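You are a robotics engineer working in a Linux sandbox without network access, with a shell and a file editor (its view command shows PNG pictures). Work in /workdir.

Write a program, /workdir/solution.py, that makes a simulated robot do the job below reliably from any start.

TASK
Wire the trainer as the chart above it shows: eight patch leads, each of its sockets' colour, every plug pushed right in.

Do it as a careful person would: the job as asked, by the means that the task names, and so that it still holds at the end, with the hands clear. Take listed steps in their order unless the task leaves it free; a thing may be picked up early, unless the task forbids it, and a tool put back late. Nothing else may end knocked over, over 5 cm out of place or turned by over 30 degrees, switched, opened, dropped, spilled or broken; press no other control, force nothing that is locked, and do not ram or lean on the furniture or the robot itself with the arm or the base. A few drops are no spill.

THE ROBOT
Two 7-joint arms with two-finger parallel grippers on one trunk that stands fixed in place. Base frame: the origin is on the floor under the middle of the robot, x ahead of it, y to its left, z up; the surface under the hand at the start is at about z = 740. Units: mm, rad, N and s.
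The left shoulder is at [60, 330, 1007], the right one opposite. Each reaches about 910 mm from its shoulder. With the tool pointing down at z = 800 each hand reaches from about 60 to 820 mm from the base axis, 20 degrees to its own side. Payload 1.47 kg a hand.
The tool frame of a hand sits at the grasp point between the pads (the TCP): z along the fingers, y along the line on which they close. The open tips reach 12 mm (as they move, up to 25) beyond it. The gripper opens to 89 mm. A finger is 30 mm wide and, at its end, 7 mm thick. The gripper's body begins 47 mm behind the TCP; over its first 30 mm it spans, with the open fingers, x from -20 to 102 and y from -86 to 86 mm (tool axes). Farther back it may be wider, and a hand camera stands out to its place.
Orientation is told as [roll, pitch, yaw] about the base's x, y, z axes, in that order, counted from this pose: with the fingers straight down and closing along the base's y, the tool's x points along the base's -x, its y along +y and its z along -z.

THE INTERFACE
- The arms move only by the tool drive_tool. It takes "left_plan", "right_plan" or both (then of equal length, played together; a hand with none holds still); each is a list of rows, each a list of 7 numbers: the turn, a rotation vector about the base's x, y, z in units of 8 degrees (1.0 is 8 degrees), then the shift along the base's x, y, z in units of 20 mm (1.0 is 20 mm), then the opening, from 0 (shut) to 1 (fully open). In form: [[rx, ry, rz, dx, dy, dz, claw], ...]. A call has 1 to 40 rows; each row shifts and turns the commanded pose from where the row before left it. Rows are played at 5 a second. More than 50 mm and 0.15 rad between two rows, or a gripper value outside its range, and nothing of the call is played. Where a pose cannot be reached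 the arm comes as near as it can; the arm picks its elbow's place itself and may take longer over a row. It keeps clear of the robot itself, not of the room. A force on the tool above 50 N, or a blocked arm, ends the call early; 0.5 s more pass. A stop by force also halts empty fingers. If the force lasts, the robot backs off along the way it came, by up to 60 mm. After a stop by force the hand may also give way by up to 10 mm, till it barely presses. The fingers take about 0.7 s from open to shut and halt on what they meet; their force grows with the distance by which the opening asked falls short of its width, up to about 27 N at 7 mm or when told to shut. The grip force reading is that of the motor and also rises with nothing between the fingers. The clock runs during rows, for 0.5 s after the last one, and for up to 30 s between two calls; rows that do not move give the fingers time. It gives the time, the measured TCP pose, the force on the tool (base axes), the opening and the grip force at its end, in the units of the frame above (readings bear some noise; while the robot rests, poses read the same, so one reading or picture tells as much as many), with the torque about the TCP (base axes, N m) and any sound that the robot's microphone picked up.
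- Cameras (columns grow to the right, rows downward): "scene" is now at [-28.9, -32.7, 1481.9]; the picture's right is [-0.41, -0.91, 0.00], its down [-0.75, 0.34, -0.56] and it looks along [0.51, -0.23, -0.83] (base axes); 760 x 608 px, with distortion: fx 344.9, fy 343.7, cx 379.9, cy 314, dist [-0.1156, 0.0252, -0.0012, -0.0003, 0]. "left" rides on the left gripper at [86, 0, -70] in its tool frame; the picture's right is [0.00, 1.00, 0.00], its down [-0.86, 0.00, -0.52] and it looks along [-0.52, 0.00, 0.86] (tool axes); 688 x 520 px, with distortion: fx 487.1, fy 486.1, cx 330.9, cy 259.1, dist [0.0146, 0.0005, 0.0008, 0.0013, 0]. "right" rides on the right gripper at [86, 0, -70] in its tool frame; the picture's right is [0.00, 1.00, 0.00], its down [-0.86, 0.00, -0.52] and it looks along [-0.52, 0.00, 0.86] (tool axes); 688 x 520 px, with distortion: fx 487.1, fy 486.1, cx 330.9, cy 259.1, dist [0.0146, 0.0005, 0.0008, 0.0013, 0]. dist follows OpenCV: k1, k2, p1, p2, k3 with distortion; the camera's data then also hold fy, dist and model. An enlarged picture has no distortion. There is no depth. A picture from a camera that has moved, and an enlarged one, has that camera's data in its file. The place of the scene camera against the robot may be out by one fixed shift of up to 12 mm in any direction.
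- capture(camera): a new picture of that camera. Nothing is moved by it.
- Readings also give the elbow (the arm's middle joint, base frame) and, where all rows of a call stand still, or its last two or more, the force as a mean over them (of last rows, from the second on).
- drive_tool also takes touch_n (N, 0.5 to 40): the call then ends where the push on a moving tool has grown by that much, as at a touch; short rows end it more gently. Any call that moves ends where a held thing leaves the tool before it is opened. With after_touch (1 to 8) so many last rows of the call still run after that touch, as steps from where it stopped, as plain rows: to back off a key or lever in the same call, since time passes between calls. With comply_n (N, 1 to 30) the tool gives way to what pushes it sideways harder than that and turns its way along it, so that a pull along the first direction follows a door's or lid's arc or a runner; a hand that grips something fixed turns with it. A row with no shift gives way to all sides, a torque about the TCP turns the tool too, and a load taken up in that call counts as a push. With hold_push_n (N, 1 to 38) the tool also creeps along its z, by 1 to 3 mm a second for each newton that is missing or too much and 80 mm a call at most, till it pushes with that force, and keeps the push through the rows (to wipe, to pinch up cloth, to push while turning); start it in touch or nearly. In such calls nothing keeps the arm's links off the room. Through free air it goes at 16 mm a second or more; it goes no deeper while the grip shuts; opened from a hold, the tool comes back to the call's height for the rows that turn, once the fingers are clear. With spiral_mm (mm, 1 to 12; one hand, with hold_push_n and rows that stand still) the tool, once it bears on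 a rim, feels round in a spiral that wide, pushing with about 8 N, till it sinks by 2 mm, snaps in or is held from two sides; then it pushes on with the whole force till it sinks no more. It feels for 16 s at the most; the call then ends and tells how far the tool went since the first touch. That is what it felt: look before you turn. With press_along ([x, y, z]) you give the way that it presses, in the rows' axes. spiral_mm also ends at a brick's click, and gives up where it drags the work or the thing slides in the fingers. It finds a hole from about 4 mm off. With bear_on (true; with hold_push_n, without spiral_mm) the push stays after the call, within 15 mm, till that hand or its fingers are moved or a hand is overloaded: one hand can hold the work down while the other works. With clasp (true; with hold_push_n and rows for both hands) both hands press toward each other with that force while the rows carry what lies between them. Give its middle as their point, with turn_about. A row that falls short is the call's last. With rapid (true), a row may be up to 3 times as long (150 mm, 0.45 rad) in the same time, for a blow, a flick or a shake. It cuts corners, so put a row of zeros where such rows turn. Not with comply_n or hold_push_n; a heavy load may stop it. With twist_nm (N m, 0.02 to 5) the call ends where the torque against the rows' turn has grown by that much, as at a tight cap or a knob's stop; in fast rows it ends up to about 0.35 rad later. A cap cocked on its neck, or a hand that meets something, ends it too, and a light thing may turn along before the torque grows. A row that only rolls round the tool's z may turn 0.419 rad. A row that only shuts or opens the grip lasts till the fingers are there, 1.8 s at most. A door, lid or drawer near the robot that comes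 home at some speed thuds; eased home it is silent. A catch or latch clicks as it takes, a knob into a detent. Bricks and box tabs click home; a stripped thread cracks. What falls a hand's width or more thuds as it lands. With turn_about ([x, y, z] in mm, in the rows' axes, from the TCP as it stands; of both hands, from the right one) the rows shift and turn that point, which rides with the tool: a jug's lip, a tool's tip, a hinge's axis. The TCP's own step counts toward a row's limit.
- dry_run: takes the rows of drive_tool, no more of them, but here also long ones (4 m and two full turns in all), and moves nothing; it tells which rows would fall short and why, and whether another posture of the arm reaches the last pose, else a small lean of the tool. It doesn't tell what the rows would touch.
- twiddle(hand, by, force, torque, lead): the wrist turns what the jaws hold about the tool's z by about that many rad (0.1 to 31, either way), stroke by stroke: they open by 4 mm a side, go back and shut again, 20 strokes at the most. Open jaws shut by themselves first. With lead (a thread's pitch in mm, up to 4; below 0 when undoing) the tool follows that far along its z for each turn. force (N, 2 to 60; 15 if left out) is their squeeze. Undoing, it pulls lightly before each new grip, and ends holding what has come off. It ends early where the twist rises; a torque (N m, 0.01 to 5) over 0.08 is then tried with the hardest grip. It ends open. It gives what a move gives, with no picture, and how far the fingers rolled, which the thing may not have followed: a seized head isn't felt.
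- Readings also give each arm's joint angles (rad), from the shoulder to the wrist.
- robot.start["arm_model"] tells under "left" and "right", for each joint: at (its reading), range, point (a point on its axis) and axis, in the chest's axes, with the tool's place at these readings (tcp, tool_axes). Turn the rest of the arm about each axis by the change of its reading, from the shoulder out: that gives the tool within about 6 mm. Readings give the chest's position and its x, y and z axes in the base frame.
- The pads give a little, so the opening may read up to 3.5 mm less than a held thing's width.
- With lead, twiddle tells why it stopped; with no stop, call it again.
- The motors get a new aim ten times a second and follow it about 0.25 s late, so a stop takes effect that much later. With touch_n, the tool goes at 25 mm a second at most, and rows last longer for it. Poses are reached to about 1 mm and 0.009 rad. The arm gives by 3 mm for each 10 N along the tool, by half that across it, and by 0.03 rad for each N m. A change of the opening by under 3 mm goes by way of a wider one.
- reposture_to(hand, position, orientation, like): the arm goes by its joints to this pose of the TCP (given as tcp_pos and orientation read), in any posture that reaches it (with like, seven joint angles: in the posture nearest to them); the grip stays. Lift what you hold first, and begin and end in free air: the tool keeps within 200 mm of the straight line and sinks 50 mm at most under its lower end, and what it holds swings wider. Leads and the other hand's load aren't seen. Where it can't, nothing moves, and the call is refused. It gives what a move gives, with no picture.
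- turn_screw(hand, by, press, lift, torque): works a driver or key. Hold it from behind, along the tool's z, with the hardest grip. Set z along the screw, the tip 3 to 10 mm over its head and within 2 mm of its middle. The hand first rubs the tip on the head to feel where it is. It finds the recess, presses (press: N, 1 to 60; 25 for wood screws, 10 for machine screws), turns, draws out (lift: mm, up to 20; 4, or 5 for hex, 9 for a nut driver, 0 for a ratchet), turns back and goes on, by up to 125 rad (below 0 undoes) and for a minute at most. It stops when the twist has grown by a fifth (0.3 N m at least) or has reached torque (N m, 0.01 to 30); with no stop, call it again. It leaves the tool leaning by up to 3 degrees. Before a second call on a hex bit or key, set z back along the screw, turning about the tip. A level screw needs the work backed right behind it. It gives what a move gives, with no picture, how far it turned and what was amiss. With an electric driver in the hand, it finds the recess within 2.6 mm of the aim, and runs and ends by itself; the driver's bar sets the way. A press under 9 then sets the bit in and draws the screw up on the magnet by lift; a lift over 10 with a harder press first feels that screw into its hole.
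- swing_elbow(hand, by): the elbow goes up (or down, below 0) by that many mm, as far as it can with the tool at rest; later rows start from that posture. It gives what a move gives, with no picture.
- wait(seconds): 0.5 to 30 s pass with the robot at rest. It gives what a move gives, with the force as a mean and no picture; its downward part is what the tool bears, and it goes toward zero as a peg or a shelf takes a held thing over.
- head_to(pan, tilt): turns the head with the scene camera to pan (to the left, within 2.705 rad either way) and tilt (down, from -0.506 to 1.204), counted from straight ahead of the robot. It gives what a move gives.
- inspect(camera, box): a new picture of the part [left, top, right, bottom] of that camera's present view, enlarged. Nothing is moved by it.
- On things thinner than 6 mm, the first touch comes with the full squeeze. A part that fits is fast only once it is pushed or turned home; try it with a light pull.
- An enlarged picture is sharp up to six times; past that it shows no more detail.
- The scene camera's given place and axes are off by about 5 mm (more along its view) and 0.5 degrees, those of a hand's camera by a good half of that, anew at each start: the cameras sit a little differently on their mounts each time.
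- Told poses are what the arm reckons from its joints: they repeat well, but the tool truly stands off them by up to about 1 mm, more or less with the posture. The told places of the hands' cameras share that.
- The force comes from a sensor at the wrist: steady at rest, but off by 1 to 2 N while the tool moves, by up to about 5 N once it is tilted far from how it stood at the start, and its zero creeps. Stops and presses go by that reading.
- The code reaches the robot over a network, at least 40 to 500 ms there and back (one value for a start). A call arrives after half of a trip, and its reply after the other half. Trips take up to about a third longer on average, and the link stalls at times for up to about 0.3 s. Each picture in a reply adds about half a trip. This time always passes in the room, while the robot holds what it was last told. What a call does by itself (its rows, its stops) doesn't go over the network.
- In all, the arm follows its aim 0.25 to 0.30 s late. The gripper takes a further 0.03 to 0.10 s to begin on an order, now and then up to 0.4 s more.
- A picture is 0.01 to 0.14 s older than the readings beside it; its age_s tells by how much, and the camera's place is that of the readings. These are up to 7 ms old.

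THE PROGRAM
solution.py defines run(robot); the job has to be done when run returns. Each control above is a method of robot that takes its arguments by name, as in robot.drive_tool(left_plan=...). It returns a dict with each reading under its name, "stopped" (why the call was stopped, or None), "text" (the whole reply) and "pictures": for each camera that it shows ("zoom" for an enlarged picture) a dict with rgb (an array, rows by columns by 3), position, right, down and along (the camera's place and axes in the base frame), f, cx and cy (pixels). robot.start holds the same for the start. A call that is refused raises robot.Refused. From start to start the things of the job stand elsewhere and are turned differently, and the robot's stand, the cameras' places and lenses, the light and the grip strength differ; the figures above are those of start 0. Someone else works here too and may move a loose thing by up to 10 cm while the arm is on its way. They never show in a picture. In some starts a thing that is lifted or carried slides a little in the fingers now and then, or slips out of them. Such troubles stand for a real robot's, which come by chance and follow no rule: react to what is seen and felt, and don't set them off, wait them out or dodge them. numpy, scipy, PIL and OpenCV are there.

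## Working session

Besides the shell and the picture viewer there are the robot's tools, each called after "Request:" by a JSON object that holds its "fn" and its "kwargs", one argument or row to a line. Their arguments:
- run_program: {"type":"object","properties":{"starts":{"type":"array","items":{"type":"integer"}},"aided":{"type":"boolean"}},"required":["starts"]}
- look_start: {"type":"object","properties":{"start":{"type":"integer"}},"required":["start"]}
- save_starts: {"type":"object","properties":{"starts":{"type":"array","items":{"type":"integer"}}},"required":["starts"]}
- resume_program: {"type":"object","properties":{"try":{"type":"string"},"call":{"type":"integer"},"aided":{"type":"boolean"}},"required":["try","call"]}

Start 0 reads:
clock: 0.0
left_tcp_pos: [318.3, -35.6, 1160.0]
left_orientation: [0.0, 0.0, -0.002]
left_ft_force: [0.0, 0.0, 0.0]
left_torque: [0.0, 0.0, 0.0]
left_grip_width: 88.7
left_finger_force: 0.0
left_joint angles: [0.852, -0.056, 0.099, 1.546, 0.005, 1.649, -2.192]
left_elbow: [80.0, 300.1, 1301.7]
right_tcp_pos: [399.8, -416.0, 1127.9]
right_orientation: [-0.004, -0.002, 0.002]
right_ft_force: [0.0, 0.0, 0.0]
right_torque: [0.0, 0.0, 0.0]
right_grip_width: 88.7
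right_finger_force: 0.1
right_joint angles: [-1.257, -0.595, 0.682, 1.962, 0.363, 1.655, 2.51]
right_elbow: [51.1, -196.0, 1272.0]
chest position: [-0.2, -0.1, 1007.1]
chest axes: [[1.0, -0.0002, 0.0], [0.0002, 1.0, 0.0], [0.0, 0.0, 1.0]]
head pan, tilt: [-0.421, 0.972]
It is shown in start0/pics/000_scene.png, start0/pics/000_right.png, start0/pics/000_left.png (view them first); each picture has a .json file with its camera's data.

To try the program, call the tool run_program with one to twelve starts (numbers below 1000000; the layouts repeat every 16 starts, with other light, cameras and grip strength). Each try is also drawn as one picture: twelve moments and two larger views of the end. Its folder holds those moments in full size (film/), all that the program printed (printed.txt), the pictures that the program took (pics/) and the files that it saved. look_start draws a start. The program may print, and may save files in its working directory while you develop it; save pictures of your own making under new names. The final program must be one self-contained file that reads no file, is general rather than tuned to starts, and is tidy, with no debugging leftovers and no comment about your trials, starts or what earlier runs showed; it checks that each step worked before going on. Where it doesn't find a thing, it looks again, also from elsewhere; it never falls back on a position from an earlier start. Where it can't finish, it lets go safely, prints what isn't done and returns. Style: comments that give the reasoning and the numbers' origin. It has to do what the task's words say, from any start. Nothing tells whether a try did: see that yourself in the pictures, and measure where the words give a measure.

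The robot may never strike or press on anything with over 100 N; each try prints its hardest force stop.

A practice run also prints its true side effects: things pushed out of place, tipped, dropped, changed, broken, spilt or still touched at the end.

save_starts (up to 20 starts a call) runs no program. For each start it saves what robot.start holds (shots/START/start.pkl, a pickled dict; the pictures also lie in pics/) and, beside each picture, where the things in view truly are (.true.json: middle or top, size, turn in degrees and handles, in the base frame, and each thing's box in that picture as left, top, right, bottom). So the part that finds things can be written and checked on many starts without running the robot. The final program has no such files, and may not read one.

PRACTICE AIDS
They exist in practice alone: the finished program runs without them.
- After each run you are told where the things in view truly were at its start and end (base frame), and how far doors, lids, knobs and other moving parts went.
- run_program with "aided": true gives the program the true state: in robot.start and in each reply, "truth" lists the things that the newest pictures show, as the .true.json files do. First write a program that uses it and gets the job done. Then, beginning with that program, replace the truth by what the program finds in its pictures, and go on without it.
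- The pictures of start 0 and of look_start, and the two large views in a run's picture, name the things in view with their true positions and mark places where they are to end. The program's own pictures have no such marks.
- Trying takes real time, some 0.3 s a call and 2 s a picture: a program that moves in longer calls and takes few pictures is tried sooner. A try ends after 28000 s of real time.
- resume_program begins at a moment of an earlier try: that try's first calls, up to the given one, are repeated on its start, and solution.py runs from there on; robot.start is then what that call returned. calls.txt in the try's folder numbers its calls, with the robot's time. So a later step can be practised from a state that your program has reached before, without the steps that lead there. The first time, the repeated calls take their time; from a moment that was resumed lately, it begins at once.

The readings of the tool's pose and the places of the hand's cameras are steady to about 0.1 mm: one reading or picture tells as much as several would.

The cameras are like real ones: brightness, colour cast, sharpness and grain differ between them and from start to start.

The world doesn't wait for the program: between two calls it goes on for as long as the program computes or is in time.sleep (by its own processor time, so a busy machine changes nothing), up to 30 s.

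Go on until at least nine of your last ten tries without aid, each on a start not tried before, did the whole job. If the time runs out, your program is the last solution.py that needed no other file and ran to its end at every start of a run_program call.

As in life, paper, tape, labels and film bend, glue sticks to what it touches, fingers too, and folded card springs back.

```bash
cd /workdir; ls -laR . | head -50; cat start0/pics/*.json; nproc; free -g; python3 -c "import cv2, scipy, numpy; print(cv2.__version__, scipy.__version__, numpy.__version__)"
```

```text
.:
total 16
drwxr-xr-x  4 agent agent 4096 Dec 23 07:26 .
drwxr-xr-x 22 root  root  4096 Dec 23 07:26 ..
drwxr-xr-x  2 agent agent 4096 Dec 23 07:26 pics
drwxr-xr-x  3 agent agent 4096 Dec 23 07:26 start0

./pics:
total 8
drwxr-xr-x 2 agent agent 4096 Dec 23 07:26 .
drwxr-xr-x 4 agent agent 4096 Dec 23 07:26 ..

./start0:
total 12
drwxr-xr-x 3 agent agent 4096 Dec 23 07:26 .
drwxr-xr-x 4 agent agent 4096 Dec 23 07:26 ..
drwxr-xr-x 2 agent agent 4096 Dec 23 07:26 pics

./start0/pics:
total 1708
drwxr-xr-x 2 agent agent   4096 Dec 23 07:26 .
drwxr-xr-x 3 agent agent   4096 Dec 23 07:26 ..
-rw-r--r-- 1 agent agent    269 Jan  1  1970 000_left.json
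-rw-r--r-- 1 agent agent 537787 Jan  1  1970 000_left.png
-rw-r--r-- 1 agent agent    273 Jan  1  1970 000_right.json
-rw-r--r-- 1 agent agent 484887 Jan  1  1970 000_right.png
-rw-r--r-- 1 agent agent    277 Jan  1  1970 000_scene.json
-rw-r--r-- 1 agent agent 697691 Jan  1  1970 000_scene.png
{"position": [232.1, -35.9, 1229.5], "right": [0.0012, 1.0, 0.0011], "down": [0.8554, -0.0016, 0.518], "along": [0.5181, 0.0003, -0.8554], "f": 487.1, "cx": 330.9, "cy": 259.1, "fy": 486.1, "dist": [0.0146, 0.0005, 0.0008, 0.0013, 0], "model": "radial", "age_s": 0.027}{"position": [314.1, -417.0, 1197.8], "right": [-0.0017, 1.0, -0.0017], "down": [0.8545, 0.0024, 0.5195], "along": [0.5195, -0.0006, -0.8545], "f": 487.1, "cx": 330.9, "cy": 259.1, "fy": 486.1, "dist": [0.0146, 0.0005, 0.0008, 0.0013, 0], "model": "radial", "age_s": 0.024}{"position": [-28.9, -32.7, 1481.9], "right": [-0.4083, -0.9129, 0.0], "down": [-0.7543, 0.3373, -0.5632], "along": [0.5142, -0.2299, -0.8263], "f": 344.9, "cx": 379.9, "cy": 314.0, "fy": 343.7, "dist": [-0.1156, 0.0252, -0.0012, -0.0003, 0], "model": "radial", "age_s": 0.026}2
               total        used        free      shared  buff/cache   available
Mem:               3           0           3           0           0           3
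Swap:              0           0           0
4.12.0 1.16.1 2.3.5
```

View /workdir/start0/pics/000_scene.png

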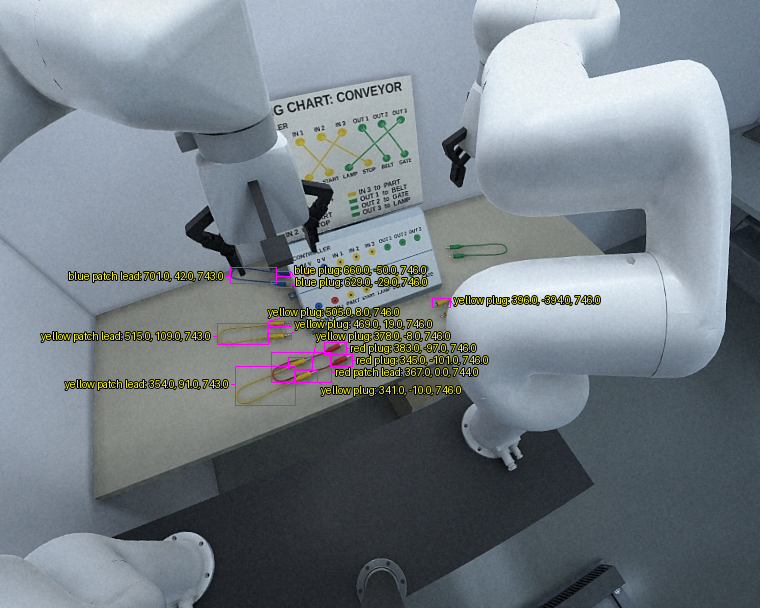

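View /workdir/start0/pics/000_right.png

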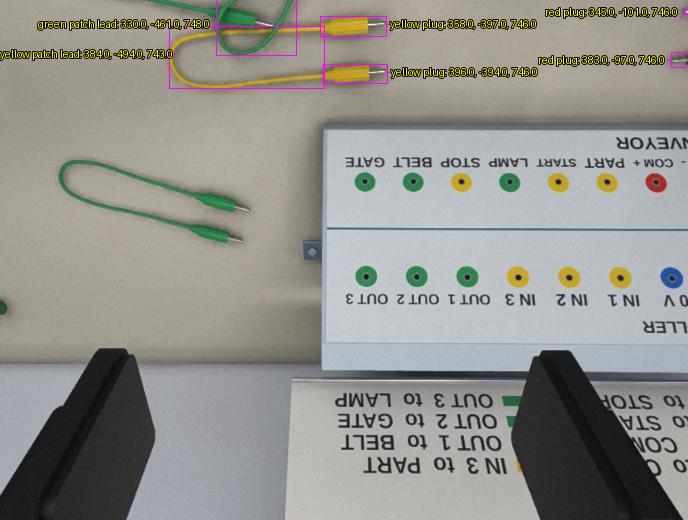

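View /workdir/start0/pics/000_left.png

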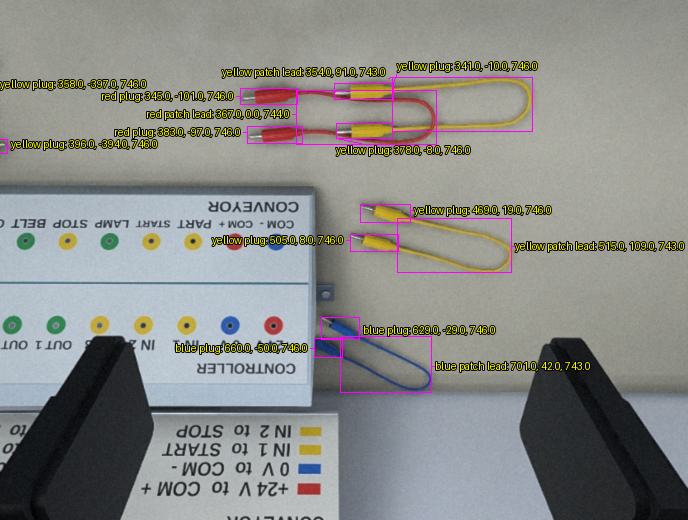

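Request:
{"fn": "save_starts", "kwargs": {
  "starts": [0,1,2,3,4,5,6,7,8,9,10,11,12,13,14,15]
}}

```text
shots/0: start.pkl, pics/000_scene.true.json, pics/000_right.true.json, pics/000_left.true.json
shots/1: start.pkl, pics/000_scene.true.json, pics/000_right.true.json, pics/000_left.true.json
shots/2: start.pkl, pics/000_scene.true.json, pics/000_right.true.json, pics/000_left.true.json
shots/3: start.pkl, pics/000_scene.true.json, pics/000_right.true.json, pics/000_left.true.json
shots/4: start.pkl, pics/000_scene.true.json, pics/000_right.true.json, pics/000_left.true.json
shots/5: start.pkl, pics/000_scene.true.json, pics/000_right.true.json, pics/000_left.true.json
shots/6: start.pkl, pics/000_scene.true.json, pics/000_right.true.json, pics/000_left.true.json
shots/7: start.pkl, pics/000_scene.true.json, pics/000_right.true.json, pics/000_left.true.json
shots/8: start.pkl, pics/000_scene.true.json, pics/000_right.true.json, pics/000_left.true.json
shots/9: start.pkl, pics/000_scene.true.json, pics/000_right.true.json, pics/000_left.true.json
shots/10: start.pkl, pics/000_scene.true.json, pics/000_right.true.json, pics/000_left.true.json
shots/11: start.pkl, pics/000_scene.true.json, pics/000_right.true.json, pics/000_left.true.json
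shots/12: start.pkl, pics/000_scene.true.json, pics/000_right.true.json, pics/000_left.true.json
shots/13: start.pkl, pics/000_scene.true.json, pics/000_right.true.json, pics/000_left.true.json
shots/14: start.pkl, pics/000_scene.true.json, pics/000_right.true.json, pics/000_left.true.json
shots/15: start.pkl, pics/000_scene.true.json, pics/000_right.true.json, pics/000_left.true.json
```

Request:
{"fn": "look_start", "kwargs": {
  "start": 1
}}

```text
clock: 0.0
left_tcp_pos: [365.4, 141.1, 1102.0]
left_orientation: [0.0, 0.0, 0.0]
left_ft_force: [0.0, 0.0, 0.0]
left_torque: [0.0, 0.0, 0.0]
left_grip_width: 88.9
left_finger_force: 0.0
left_joint angles: [0.771, -0.401, -0.169, 2.042, -0.066, 1.497, -2.52]
left_elbow: [18.0, 383.0, 1296.9]
right_tcp_pos: [439.6, -238.8, 1123.1]
right_orientation: [-0.002, 0.0, 0.002]
right_ft_force: [0.0, 0.0, 0.0]
right_torque: [0.0, 0.0, 0.0]
right_grip_width: 88.9
right_finger_force: 0.1
right_joint angles: [1.611, -0.641, -0.932, 1.848, -0.508, 1.695, -2.424]
right_elbow: [107.9, -478.0, 1260.9]
chest position: [0.2, 0.1, 1007.0]
chest axes: [[1.0, -0.0002, 0.0], [0.0002, 1.0, 0.0], [0.0, 0.0, 1.0]]
head pan, tilt: [-0.054, 1.007]
pictures: runs/002_start1/pics/000_scene.png, runs/002_start1/pics/000_right.png, runs/002_start1/pics/000_left.png
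```

```bash
cd /workdir; ls shots/0 shots/0/pics; cat shots/0/pics/*.true.json; python3 -c "
import pickle
s=pickle.load(open('shots/0/start.pkl','rb'))
for k,v in s.items():
    if k=='pictures':
        for c,p in v.items(): print(c,{a:(b if a!='rgb' else b.shape) for a,b in p.items()})
    else: print(k,':',v)
"
```

```text
shots/0:
pics
start.pkl

shots/0/pics:
000_left.json
000_left.png
000_left.true.json
000_right.json
000_right.png
000_right.true.json
000_scene.json
000_scene.png
000_scene.true.json
{"time_s": 0.0, "things": [{"name": "red patch lead", "centre": [367.0, 0.0, 744.0], "corners": [[383.0, 57.0, 746.0], [356.0, 59.0, 745.0], [342.0, -73.0, 746.0], [380.0, -69.0, 746.0]], "top_z": 747.0, "box": [296, 90, 436, 144]}, {"name": "red plug", "centre": [345.0, -101.0, 746.0], "size": [13.0, 13.0, 52.0], "yaw": 6.0, "tilt": 90, "foot_top_z": [738.0, 754.0], "box": [240, 88, 297, 104]}, {"name": "red plug", "centre": [383.0, -97.0, 746.0], "size": [13.0, 13.0, 52.0], "yaw": 6.0, "tilt": 90, "foot_top_z": [738.0, 754.0], "box": [247, 126, 302, 143]}, {"name": "blue patch lead", "centre": [701.0, 42.0, 743.0], "corners": [[745.0, 84.0, 742.0], [721.0, 98.0, 742.0], [645.0, -6.0, 746.0], [676.0, -27.0, 746.0]], "top_z": 746.0, "box": [340, 336, 431, 392]}, {"name": "blue plug", "centre": [629.0, -29.0, 746.0], "size": [13.0, 13.0, 52.0], "yaw": -35.0, "tilt": 90, "foot_top_z": [738.0, 754.0], "box": [321, 317, 359, 339]}, {"name": "blue plug", "centre": [660.0, -50.0, 746.0], "size": [13.0, 13.0, 52.0], "yaw": -35.0, "tilt": 90, "foot_top_z": [738.0, 754.0], "box": [314, 338, 342, 357]}, {"name": "yellow patch lead", "centre": [354.0, 91.0, 743.0], "corners": [[377.0, 20.0, 746.0], [367.0, 149.0, 742.0], [336.0, 147.0, 742.0], [339.0, 18.0, 746.0]], "top_z": 746.0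, "box": [392, 77, 532, 131]}, {"name": "yellow plug", "centre": [341.0, -10.0, 746.0], "size": [13.0, 13.0, 52.0], "yaw": 3.0, "tilt": 90, "foot_top_z": [738.0, 754.0], "box": [334, 83, 393, 99]}, {"name": "yellow plug", "centre": [378.0, -8.0, 746.0], "size": [13.0, 13.0, 52.0], "yaw": 3.0, "tilt": 90, "foot_top_z": [738.0, 754.0], "box": [336, 123, 392, 138]}, {"name": "yellow patch lead", "centre": [384.0, -494.0, 743.0], "corners": [[403.0, -549.0, 742.0], [398.0, -422.0, 746.0], [360.0, -425.0, 746.0], [377.0, -554.0, 742.0]], "top_z": 746.0}, {"name": "yellow plug", "centre": [358.0, -397.0, 746.0], "size": [13.0, 13.0, 52.0], "yaw": 4.0, "tilt": 90, "foot_top_z": [738.0, 754.0], "box": [-26, 102, -10, 114]}, {"name": "yellow plug", "centre": [396.0, -394.0, 746.0], "size": [13.0, 13.0, 52.0], "yaw": 4.0, "tilt": 90, "foot_top_z": [738.0, 754.0], "box": [-26, 139, 7, 153]}, {"name": "yellow patch lead", "centre": [515.0, 109.0, 743.0], "corners": [[546.0, 159.0, 742.0], [521.0, 169.0, 742.0], [477.0, 46.0, 746.0], [513.0, 35.0, 746.0]], "top_z": 746.0, "box": [397, 218, 511, 272]}, {"name": "yellow plug", "centre": [469.0, 19.0, 746.0], "size": [13.0, 13.0, 52.0], "yaw": -17.0, "tilt": 90, "foot_top_z": [738.0, 754.0], "box": [360, 204, 410, 222]}, {"name": "yellow plug", "centre": [505.0, 8.0, 746.0], "size": [13.0, 13.0, 52.0], "yaw": -17.0, "tilt": 90, "foot_top_z": [738.0, 754.0], "box": [350, 234, 398, 251]}, {"name": "green patch lead", "centre": [330.0, -461.0, 748.0], "corners": [[379.0, -496.0, 752.0], [311.0, -405.0, 746.0], [273.0, -404.0, 746.0], [362.0, -511.0, 754.0]], "top_z": 754.0}]}{"time_s": 0.0, "things": [{"name": "red patch lead", "centre": [367.0, 0.0, 744.0], "corners": [[383.0, 57.0, 746.0], [356.0, 59.0, 745.0], [342.0, -73.0, 746.0], [380.0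, -69.0, 746.0]], "top_z": 747.0}, {"name": "red plug", "centre": [345.0, -101.0, 746.0], "size": [13.0, 13.0, 52.0], "yaw": 6.0, "tilt": 90, "foot_top_z": [738.0, 754.0], "box": [684, 9, 691, 14]}, {"name": "red plug", "centre": [383.0, -97.0, 746.0], "size": [13.0, 13.0, 52.0], "yaw": 6.0, "tilt": 90, "foot_top_z": [738.0, 754.0], "box": [671, 52, 691, 67]}, {"name": "blue patch lead", "centre": [701.0, 42.0, 743.0], "corners": [[745.0, 84.0, 742.0], [721.0, 98.0, 742.0], [645.0, -6.0, 746.0], [676.0, -27.0, 746.0]], "top_z": 746.0}, {"name": "blue plug", "centre": [629.0, -29.0, 746.0], "size": [13.0, 13.0, 52.0], "yaw": -35.0, "tilt": 90, "foot_top_z": [738.0, 754.0]}, {"name": "blue plug", "centre": [660.0, -50.0, 746.0], "size": [13.0, 13.0, 52.0], "yaw": -35.0, "tilt": 90, "foot_top_z": [738.0, 754.0]}, {"name": "yellow patch lead", "centre": [354.0, 91.0, 743.0], "corners": [[377.0, 20.0, 746.0], [367.0, 149.0, 742.0], [336.0, 147.0, 742.0], [339.0, 18.0, 746.0]], "top_z": 746.0}, {"name": "yellow plug", "centre": [341.0, -10.0, 746.0], "size": [13.0, 13.0, 52.0], "yaw": 3.0, "tilt": 90, "foot_top_z": [738.0, 754.0]}, {"name": "yellow plug", "centre": [378.0, -8.0, 746.0], "size": [13.0, 13.0, 52.0], "yaw": 3.0, "tilt": 90, "foot_top_z": [738.0, 754.0]}, {"name": "yellow patch lead", "centre": [384.0, -494.0, 743.0], "corners": [[403.0, -549.0, 742.0], [398.0, -422.0, 746.0], [360.0, -425.0, 746.0], [377.0, -554.0, 742.0]], "top_z": 746.0, "box": [169, 26, 324, 88]}, {"name": "yellow plug", "centre": [358.0, -397.0, 746.0], "size": [13.0, 13.0, 52.0], "yaw": 4.0, "tilt": 90, "foot_top_z": [738.0, 754.0], "box": [320, 16, 386, 36]}, {"name": "yellow plug", "centre": [396.0, -394.0, 746.0], "size": [13.0, 13.0, 52.0], "yaw": 4.0, "tilt": 90, "foot_top_z": [738.0, 754.0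], "box": [323, 64, 387, 83]}, {"name": "yellow patch lead", "centre": [515.0, 109.0, 743.0], "corners": [[546.0, 159.0, 742.0], [521.0, 169.0, 742.0], [477.0, 46.0, 746.0], [513.0, 35.0, 746.0]], "top_z": 746.0}, {"name": "yellow plug", "centre": [469.0, 19.0, 746.0], "size": [13.0, 13.0, 52.0], "yaw": -17.0, "tilt": 90, "foot_top_z": [738.0, 754.0]}, {"name": "yellow plug", "centre": [505.0, 8.0, 746.0], "size": [13.0, 13.0, 52.0], "yaw": -17.0, "tilt": 90, "foot_top_z": [738.0, 754.0]}, {"name": "green patch lead", "centre": [330.0, -461.0, 748.0], "corners": [[379.0, -496.0, 752.0], [311.0, -405.0, 746.0], [273.0, -404.0, 746.0], [362.0, -511.0, 754.0]], "top_z": 754.0, "box": [216, -7, 296, 55]}]}{"time_s": 0.0, "things": [{"name": "red patch lead", "centre": [367.0, 0.0, 744.0], "corners": [[383.0, 57.0, 746.0], [356.0, 59.0, 745.0], [342.0, -73.0, 746.0], [380.0, -69.0, 746.0]], "top_z": 747.0, "box": [271, 352, 331, 382]}, {"name": "red plug", "centre": [345.0, -101.0, 746.0], "size": [13.0, 13.0, 52.0], "yaw": 6.0, "tilt": 90, "foot_top_z": [738.0, 754.0], "box": [330, 354, 352, 366]}, {"name": "red plug", "centre": [383.0, -97.0, 746.0], "size": [13.0, 13.0, 52.0], "yaw": 6.0, "tilt": 90, "foot_top_z": [738.0, 754.0], "box": [324, 342, 346, 354]}, {"name": "blue patch lead", "centre": [701.0, 42.0, 743.0], "corners": [[745.0, 84.0, 742.0], [721.0, 98.0, 742.0], [645.0, -6.0, 746.0], [676.0, -27.0, 746.0]], "top_z": 746.0, "box": [230, 267, 276, 283]}, {"name": "blue plug", "centre": [629.0, -29.0, 746.0], "size": [13.0, 13.0, 52.0], "yaw": -35.0, "tilt": 90, "foot_top_z": [738.0, 754.0], "box": [271, 281, 291, 287]}, {"name": "blue plug", "centre": [660.0, -50.0, 746.0], "size": [13.0, 13.0, 52.0], "yaw": -35.0, "tilt": 90, "foot_top_z": [738.0, 754.0], "box":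 [276, 271, 290, 276]}, {"name": "yellow patch lead", "centre": [354.0, 91.0, 743.0], "corners": [[377.0, 20.0, 746.0], [367.0, 149.0, 742.0], [336.0, 147.0, 742.0], [339.0, 18.0, 746.0]], "top_z": 746.0, "box": [235, 366, 295, 405]}, {"name": "yellow plug", "centre": [341.0, -10.0, 746.0], "size": [13.0, 13.0, 52.0], "yaw": 3.0, "tilt": 90, "foot_top_z": [738.0, 754.0], "box": [294, 370, 317, 382]}, {"name": "yellow plug", "centre": [378.0, -8.0, 746.0], "size": [13.0, 13.0, 52.0], "yaw": 3.0, "tilt": 90, "foot_top_z": [738.0, 754.0], "box": [288, 357, 312, 369]}, {"name": "yellow patch lead", "centre": [384.0, -494.0, 743.0], "corners": [[403.0, -549.0, 742.0], [398.0, -422.0, 746.0], [360.0, -425.0, 746.0], [377.0, -554.0, 742.0]], "top_z": 746.0}, {"name": "yellow plug", "centre": [358.0, -397.0, 746.0], "size": [13.0, 13.0, 52.0], "yaw": 4.0, "tilt": 90, "foot_top_z": [738.0, 754.0]}, {"name": "yellow plug", "centre": [396.0, -394.0, 746.0], "size": [13.0, 13.0, 52.0], "yaw": 4.0, "tilt": 90, "foot_top_z": [738.0, 754.0], "box": [432, 298, 450, 307]}, {"name": "yellow patch lead", "centre": [515.0, 109.0, 743.0], "corners": [[546.0, 159.0, 742.0], [521.0, 169.0, 742.0], [477.0, 46.0, 746.0], [513.0, 35.0, 746.0]], "top_z": 746.0, "box": [217, 323, 268, 344]}, {"name": "yellow plug", "centre": [469.0, 19.0, 746.0], "size": [13.0, 13.0, 52.0], "yaw": -17.0, "tilt": 90, "foot_top_z": [738.0, 754.0], "box": [267, 333, 291, 339]}, {"name": "yellow plug", "centre": [505.0, 8.0, 746.0], "size": [13.0, 13.0, 52.0], "yaw": -17.0, "tilt": 90, "foot_top_z": [738.0, 754.0], "box": [268, 321, 291, 326]}, {"name": "green patch lead", "centre": [330.0, -461.0, 748.0], "corners": [[379.0, -496.0, 752.0], [311.0, -405.0, 746.0], [273.0, -404.0, 746.0], [362.0, -511.0, 754.0]], "top_z":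 754.0}]}stopped : None
text : clock: 0.0
left_tcp_pos: [318.3, -35.6, 1160.0]
left_orientation: [0.0, 0.0, -0.002]
left_ft_force: [0.0, 0.0, 0.0]
left_torque: [0.0, 0.0, 0.0]
left_grip_width: 88.7
left_finger_force: 0.0
left_joint angles: [0.852, -0.056, 0.099, 1.546, 0.005, 1.649, -2.192]
left_elbow: [80.0, 300.1, 1301.7]
right_tcp_pos: [399.8, -416.0, 1127.9]
right_orientation: [-0.004, -0.002, 0.002]
right_ft_force: [0.0, 0.0, 0.0]
right_torque: [0.0, 0.0, 0.0]
right_grip_width: 88.7
right_finger_force: 0.1
right_joint angles: [-1.257, -0.595, 0.682, 1.962, 0.363, 1.655, 2.51]
right_elbow: [51.1, -196.0, 1272.0]
chest position: [-0.2, -0.1, 1007.1]
chest axes: [[1.0, -0.0002, 0.0], [0.0002, 1.0, 0.0], [0.0, 0.0, 1.0]]
head pan, tilt: [-0.421, 0.972]
clock : 0.0
left_tcp_pos : [318.3, -35.6, 1160.0]
left_orientation : [0.0, 0.0, -0.002]
left_ft_force : [0.0, 0.0, 0.0]
left_torque : [0.0, 0.0, 0.0]
left_grip_width : 88.7
left_finger_force : 0.0
left_joint angles : [0.852, -0.056, 0.099, 1.546, 0.005, 1.649, -2.192]
left_elbow : [80.0, 300.1, 1301.7]
right_tcp_pos : [399.8, -416.0, 1127.9]
right_orientation : [-0.004, -0.002, 0.002]
right_ft_force : [0.0, 0.0, 0.0]
right_torque : [0.0, 0.0, 0.0]
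right_grip_width : 88.7
right_finger_force : 0.1
right_joint angles : [-1.257, -0.595, 0.682, 1.962, 0.363, 1.655, 2.51]
right_elbow : [51.1, -196.0, 1272.0]
chest position : [-0.2, -0.1, 1007.1]
chest axes : [[1.0, -0.0002, 0.0], [0.0002, 1.0, 0.0], [0.0, 0.0, 1.0]]
head pan, tilt : [-0.421, 0.972]
scene {'position': array([ -28.9,  -32.7, 1481.9]), 'right': array([-0.4083, -0.9129,  0.    ]), 'down': array([-0.7543,  0.3373, -0.5632]), 'along': array([ 0.5142, -0.2299, -0.8263]), 'f': 344.9, 'cx': 379.9, 'cy': 314.0, 'fy': 343.7, 'dist': array([-0.1156,  0.0252, -0.0012, -0.0003,  0.    ]), 'model': 'radial', 'age_s': 0.026, 'rgb': (608, 760, 3)}
right {'position': array([ 314.1, -417. , 1197.8]), 'right': array([-0.0017,  1.    , -0.0017]), 'down': array([0.8545, 0.0024, 0.5195]), 'along': array([ 5.195e-01, -6.000e-04, -8.545e-01]), 'f': 487.1, 'cx': 330.9, 'cy': 259.1, 'fy': 486.1, 'dist': array([0.0146, 0.0005, 0.0008, 0.0013, 0.    ]), 'model': 'radial', 'age_s': 0.024, 'rgb': (520, 688, 3)}
left {'position': array([ 232.1,  -35.9, 1229.5]), 'right': array([0.0012, 1.    , 0.0011]), 'down': array([ 0.8554, -0.0016,  0.518 ]), 'along': array([ 5.181e-01,  3.000e-04, -8.554e-01]), 'f': 487.1, 'cx': 330.9, 'cy': 259.1, 'fy': 486.1, 'dist': array([0.0146, 0.0005, 0.0008, 0.0013, 0.    ]), 'model': 'radial', 'age_s': 0.027, 'rgb': (520, 688, 3)}
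arm_model : {'left': {'at': [0.85102, -0.05568, 0.10018, 1.54723, 0.00506, 1.64969, -2.19126], 'range': [[-3.05433, 3.05433], [-2.02458, 2.05949], [-3.05433, 3.05433], [-0.05236, 3.15905], [-3.05433, 3.05433], [-1.65806, 3.10669], [-3.05433, 3.05433]], 'point': [[60.0, 330.0, 0.0], [60.0, 330.0, 0.0], [49.2, 342.3, 292.5], [79.7, 299.6, 295.5], [274.0, 26.3, 399.8], [274.0, 26.3, 399.8], [318.1, -35.6, 302.8]], 'axis': [[0.0, 0.0, -1.0], [0.7519, 0.6592, 0.0], [0.0367, -0.0419, -0.9984], [0.814, 0.5808, 0.0056], [-0.5786, 0.8117, -0.079], [0.8143, 0.5805, 0.0004], [-0.0005, 0.0, 1.0]], 'slides': [False, False, False, False, False, False, False], 'tcp': [318.2, -35.6, 153.0], 'tool_axes': [[-1.0, 0.0012, -0.0005], [0.0012, 1.0, 0.0], [0.0005, 0.0, -1.0]]}, 'right': {'at': [-1.25594, -0.59533, 0.6833, 1.96088, 0.36216, 1.65457, 2.51013], 'range': [[-3.05433, 3.05433], [-2.02458, 2.05949], [-3.05433, 3.05433], [-0.05236, 3.15905], [-3.05433, 3.05433], [-1.65806, 3.10669], [-3.05433, 3.05433]], 'point': [[60.0, -330.0, 0.0], [60.0, -330.0, 0.0], [9.1, -173.8, 242.6], [51.1, -195.6, 265.4], [337.9, -370.5, 367.5], [337.9, -370.5, 367.5], [399.6, -415.6, 270.8]], 'axis': [[0.0, 0.0, 1.0], [0.9508, 0.3097, 0.0], [-0.1737, 0.5332, 0.828], [0.5755, 0.7372, -0.354], [0.8051, -0.5867, 0.0873], [0.589, 0.8081, -0.001], [0.0023, -0.003, -1.0]], 'slides': [False, False, False, False, False, False, False], 'tcp': [399.9, -416.0, 121.0], 'tool_axes': [[-1.0, -0.0017, -0.0023], [-0.0017, 1.0, -0.003], [0.0023, -0.003, -1.0]]}}
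```

View /workdir/runs/002_start1/pics/000_scene.png

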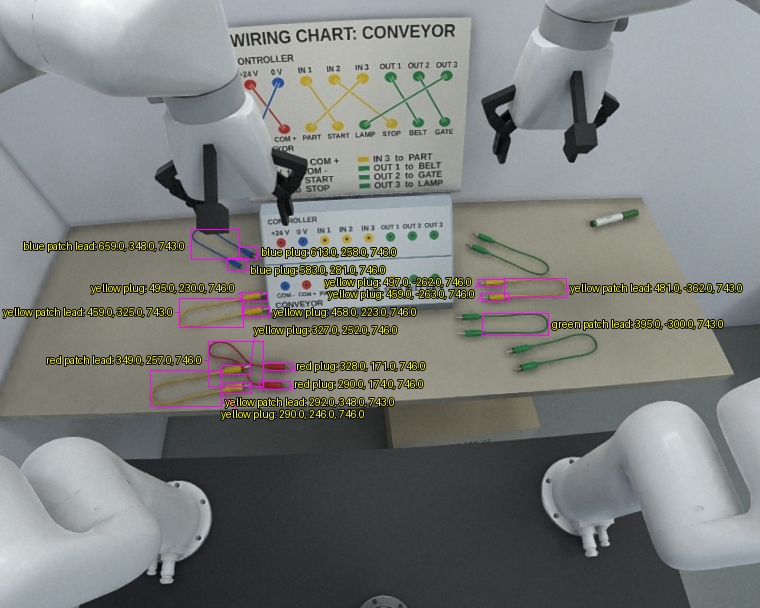

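```bash
cd /workdir; mkdir -p tmp; cat > tmp/mont.py <<'E'
import pickle, cv2, numpy as np
for g in range(4):
    ims=[]
    for i in range(4):
        s=pickle.load(open(f'shots/{g*4+i}/start.pkl','rb'))
        im=s['pictures']['scene']['rgb'][:,:,::-1].copy()
        cv2.putText(im,str(g*4+i),(10,590),0,1,(0,0,255),2)
        ims.append(im)
        print(g*4+i,s['left_tcp_pos'],s['right_tcp_pos'],s['head pan, tilt'],s['chest position'], s['left_joint angles'], s['right_joint angles'])
    cv2.imwrite(f'tmp/m{g}.png',np.vstack([np.hstack(ims[:2]),np.hstack(ims[2:])]))
E
python3 tmp/mont.py
```

```text
0 [318.3, -35.6, 1160.0] [399.8, -416.0, 1127.9] [-0.421, 0.972] [-0.2, -0.1, 1007.1] [0.852, -0.056, 0.099, 1.546, 0.005, 1.649, -2.192] [-1.257, -0.595, 0.682, 1.962, 0.363, 1.655, 2.51]
1 [365.4, 141.1, 1102.0] [439.6, -238.8, 1123.1] [-0.054, 1.007] [0.2, 0.1, 1007.0] [0.771, -0.401, -0.169, 2.042, -0.066, 1.497, -2.52] [1.611, -0.641, -0.932, 1.848, -0.508, 1.695, -2.424]
2 [355.1, 533.4, 1100.1] [390.7, 26.6, 1095.5] [0.56, 1.016] [-0.1, 0.1, 1006.9] [-0.984, -0.421, 0.293, 2.049, 0.119, 1.497, 2.417] [0.747, 0.033, 0.077, 1.634, -0.003, 1.477, -2.316]
3 [380.2, 261.9, 1101.3] [460.2, -53.7, 1105.4] [0.07, 0.759] [0.1, -0.1, 1007.2] [1.279, -0.744, -0.686, 2.098, -0.445, 1.655, -2.447] [0.524, 0.035, 0.084, 1.602, -0.005, 1.501, -2.534]
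4 [382.6, 260.4, 1129.1] [374.2, -113.6, 1087.9] [0.126, 0.937] [0.0, 0.0, 1007.3] [1.333, -0.724, -0.691, 1.995, -0.442, 1.728, -2.435] [0.935, -0.34, -0.271, 2.023, -0.091, 1.449, -2.452]
5 [409.3, 216.2, 1064.8] [442.1, -136.1, 1056.5] [0.164, 1.002] [0.1, -0.1, 1007.1] [1.463, -0.66, -0.834, 2.108, -0.473, 1.518, -2.37] [1.031, -0.201, -0.508, 1.969, -0.098, 1.347, -2.588]
6 [382.1, 86.2, 1104.8] [351.3, -173.1, 1135.0] [-0.014, 1.121] [-0.1, 0.1, 1007.1] [0.665, -0.246, -0.016, 1.904, -0.003, 1.484, -2.492] [1.124, -0.531, -0.431, 1.993, -0.213, 1.639, -2.409]
7 [477.1, 404.3, 1074.4] [383.4, -75.9, 1144.1] [0.269, 0.998] [0.2, -0.1, 1007.0] [-1.478, -0.466, 1.042, 1.916, 0.4, 1.48, 2.618] [0.712, -0.195, -0.038, 1.742, -0.009, 1.595, -2.47]
8 [354.2, 166.5, 1124.5] [381.9, -87.5, 1132.3] [0.154, 0.922] [0.1, -0.3, 1006.9] [1.112, -0.518, -0.426, 2.019, -0.206, 1.6, -2.412] [0.796, -0.236, -0.126, 1.812, -0.03, 1.562, -2.47]
9 [380.5, 95.0, 1097.2] [348.3, -179.8, 1149.6] [-0.089, 0.995] [0.2, 0.0, 1006.9] [0.672, -0.269, -0.033, 1.946, -0.009, 1.466, -2.498] [1.136, -0.545, -0.435, 1.957, -0.223, 1.682, -2.407]
10 [460.3, 425.5, 1086.2] [462.5, -3.7, 1069.3] [0.377, 0.902] [0.0, -0.1, 1007.0] [-1.279, -0.38, 0.853, 1.929, 0.284, 1.475, 2.649] [0.483, 0.141, 0.216, 1.581, -0.03, 1.422, -2.438]
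11 [372.3, 276.0, 1113.9] [371.7, -122.6, 1135.9] [0.206, 0.874] [-0.1, -0.1, 1007.0] [1.309, -0.806, -0.679, 2.077, -0.478, 1.724, -2.423] [0.976, -0.34, -0.302, 1.88, -0.103, 1.59, -2.456]
12 [351.3, 172.5, 1150.6] [352.3, -172.7, 1094.8] [-0.019, 0.876] [-0.3, -0.1, 1006.9] [0.902, -0.475, -0.281, 1.941, -0.129, 1.66, -2.503] [1.096, -0.557, -0.433, 2.129, -0.223, 1.527, -2.407]
13 [344.8, 377.1, 1128.4] [385.0, 70.3, 1103.7] [0.429, 0.934] [0.0, -0.1, 1007.0] [-1.0, -0.745, 0.492, 2.101, 0.33, 1.716, 2.569] [0.82, 0.143, 0.077, 1.477, -0.012, 1.522, -2.241]
14 [383.5, 78.7, 1092.8] [374.9, -272.2, 1097.9] [-0.127, 1.042] [0.2, -0.1, 1007.0] [0.627, -0.232, 0.03, 1.923, 0.005, 1.449, -2.489] [1.281, -0.791, -0.686, 2.122, -0.469, 1.672, -2.433]
15 [371.4, 276.5, 1151.0] [440.8, -141.1, 1055.9] [0.188, 0.84] [-0.0, -0.0, 1007.0] [1.464, -0.834, -0.695, 1.937, -0.518, 1.864, -2.351] [1.452, -0.302, -0.86, 1.977, -0.234, 1.37, -2.48]
```

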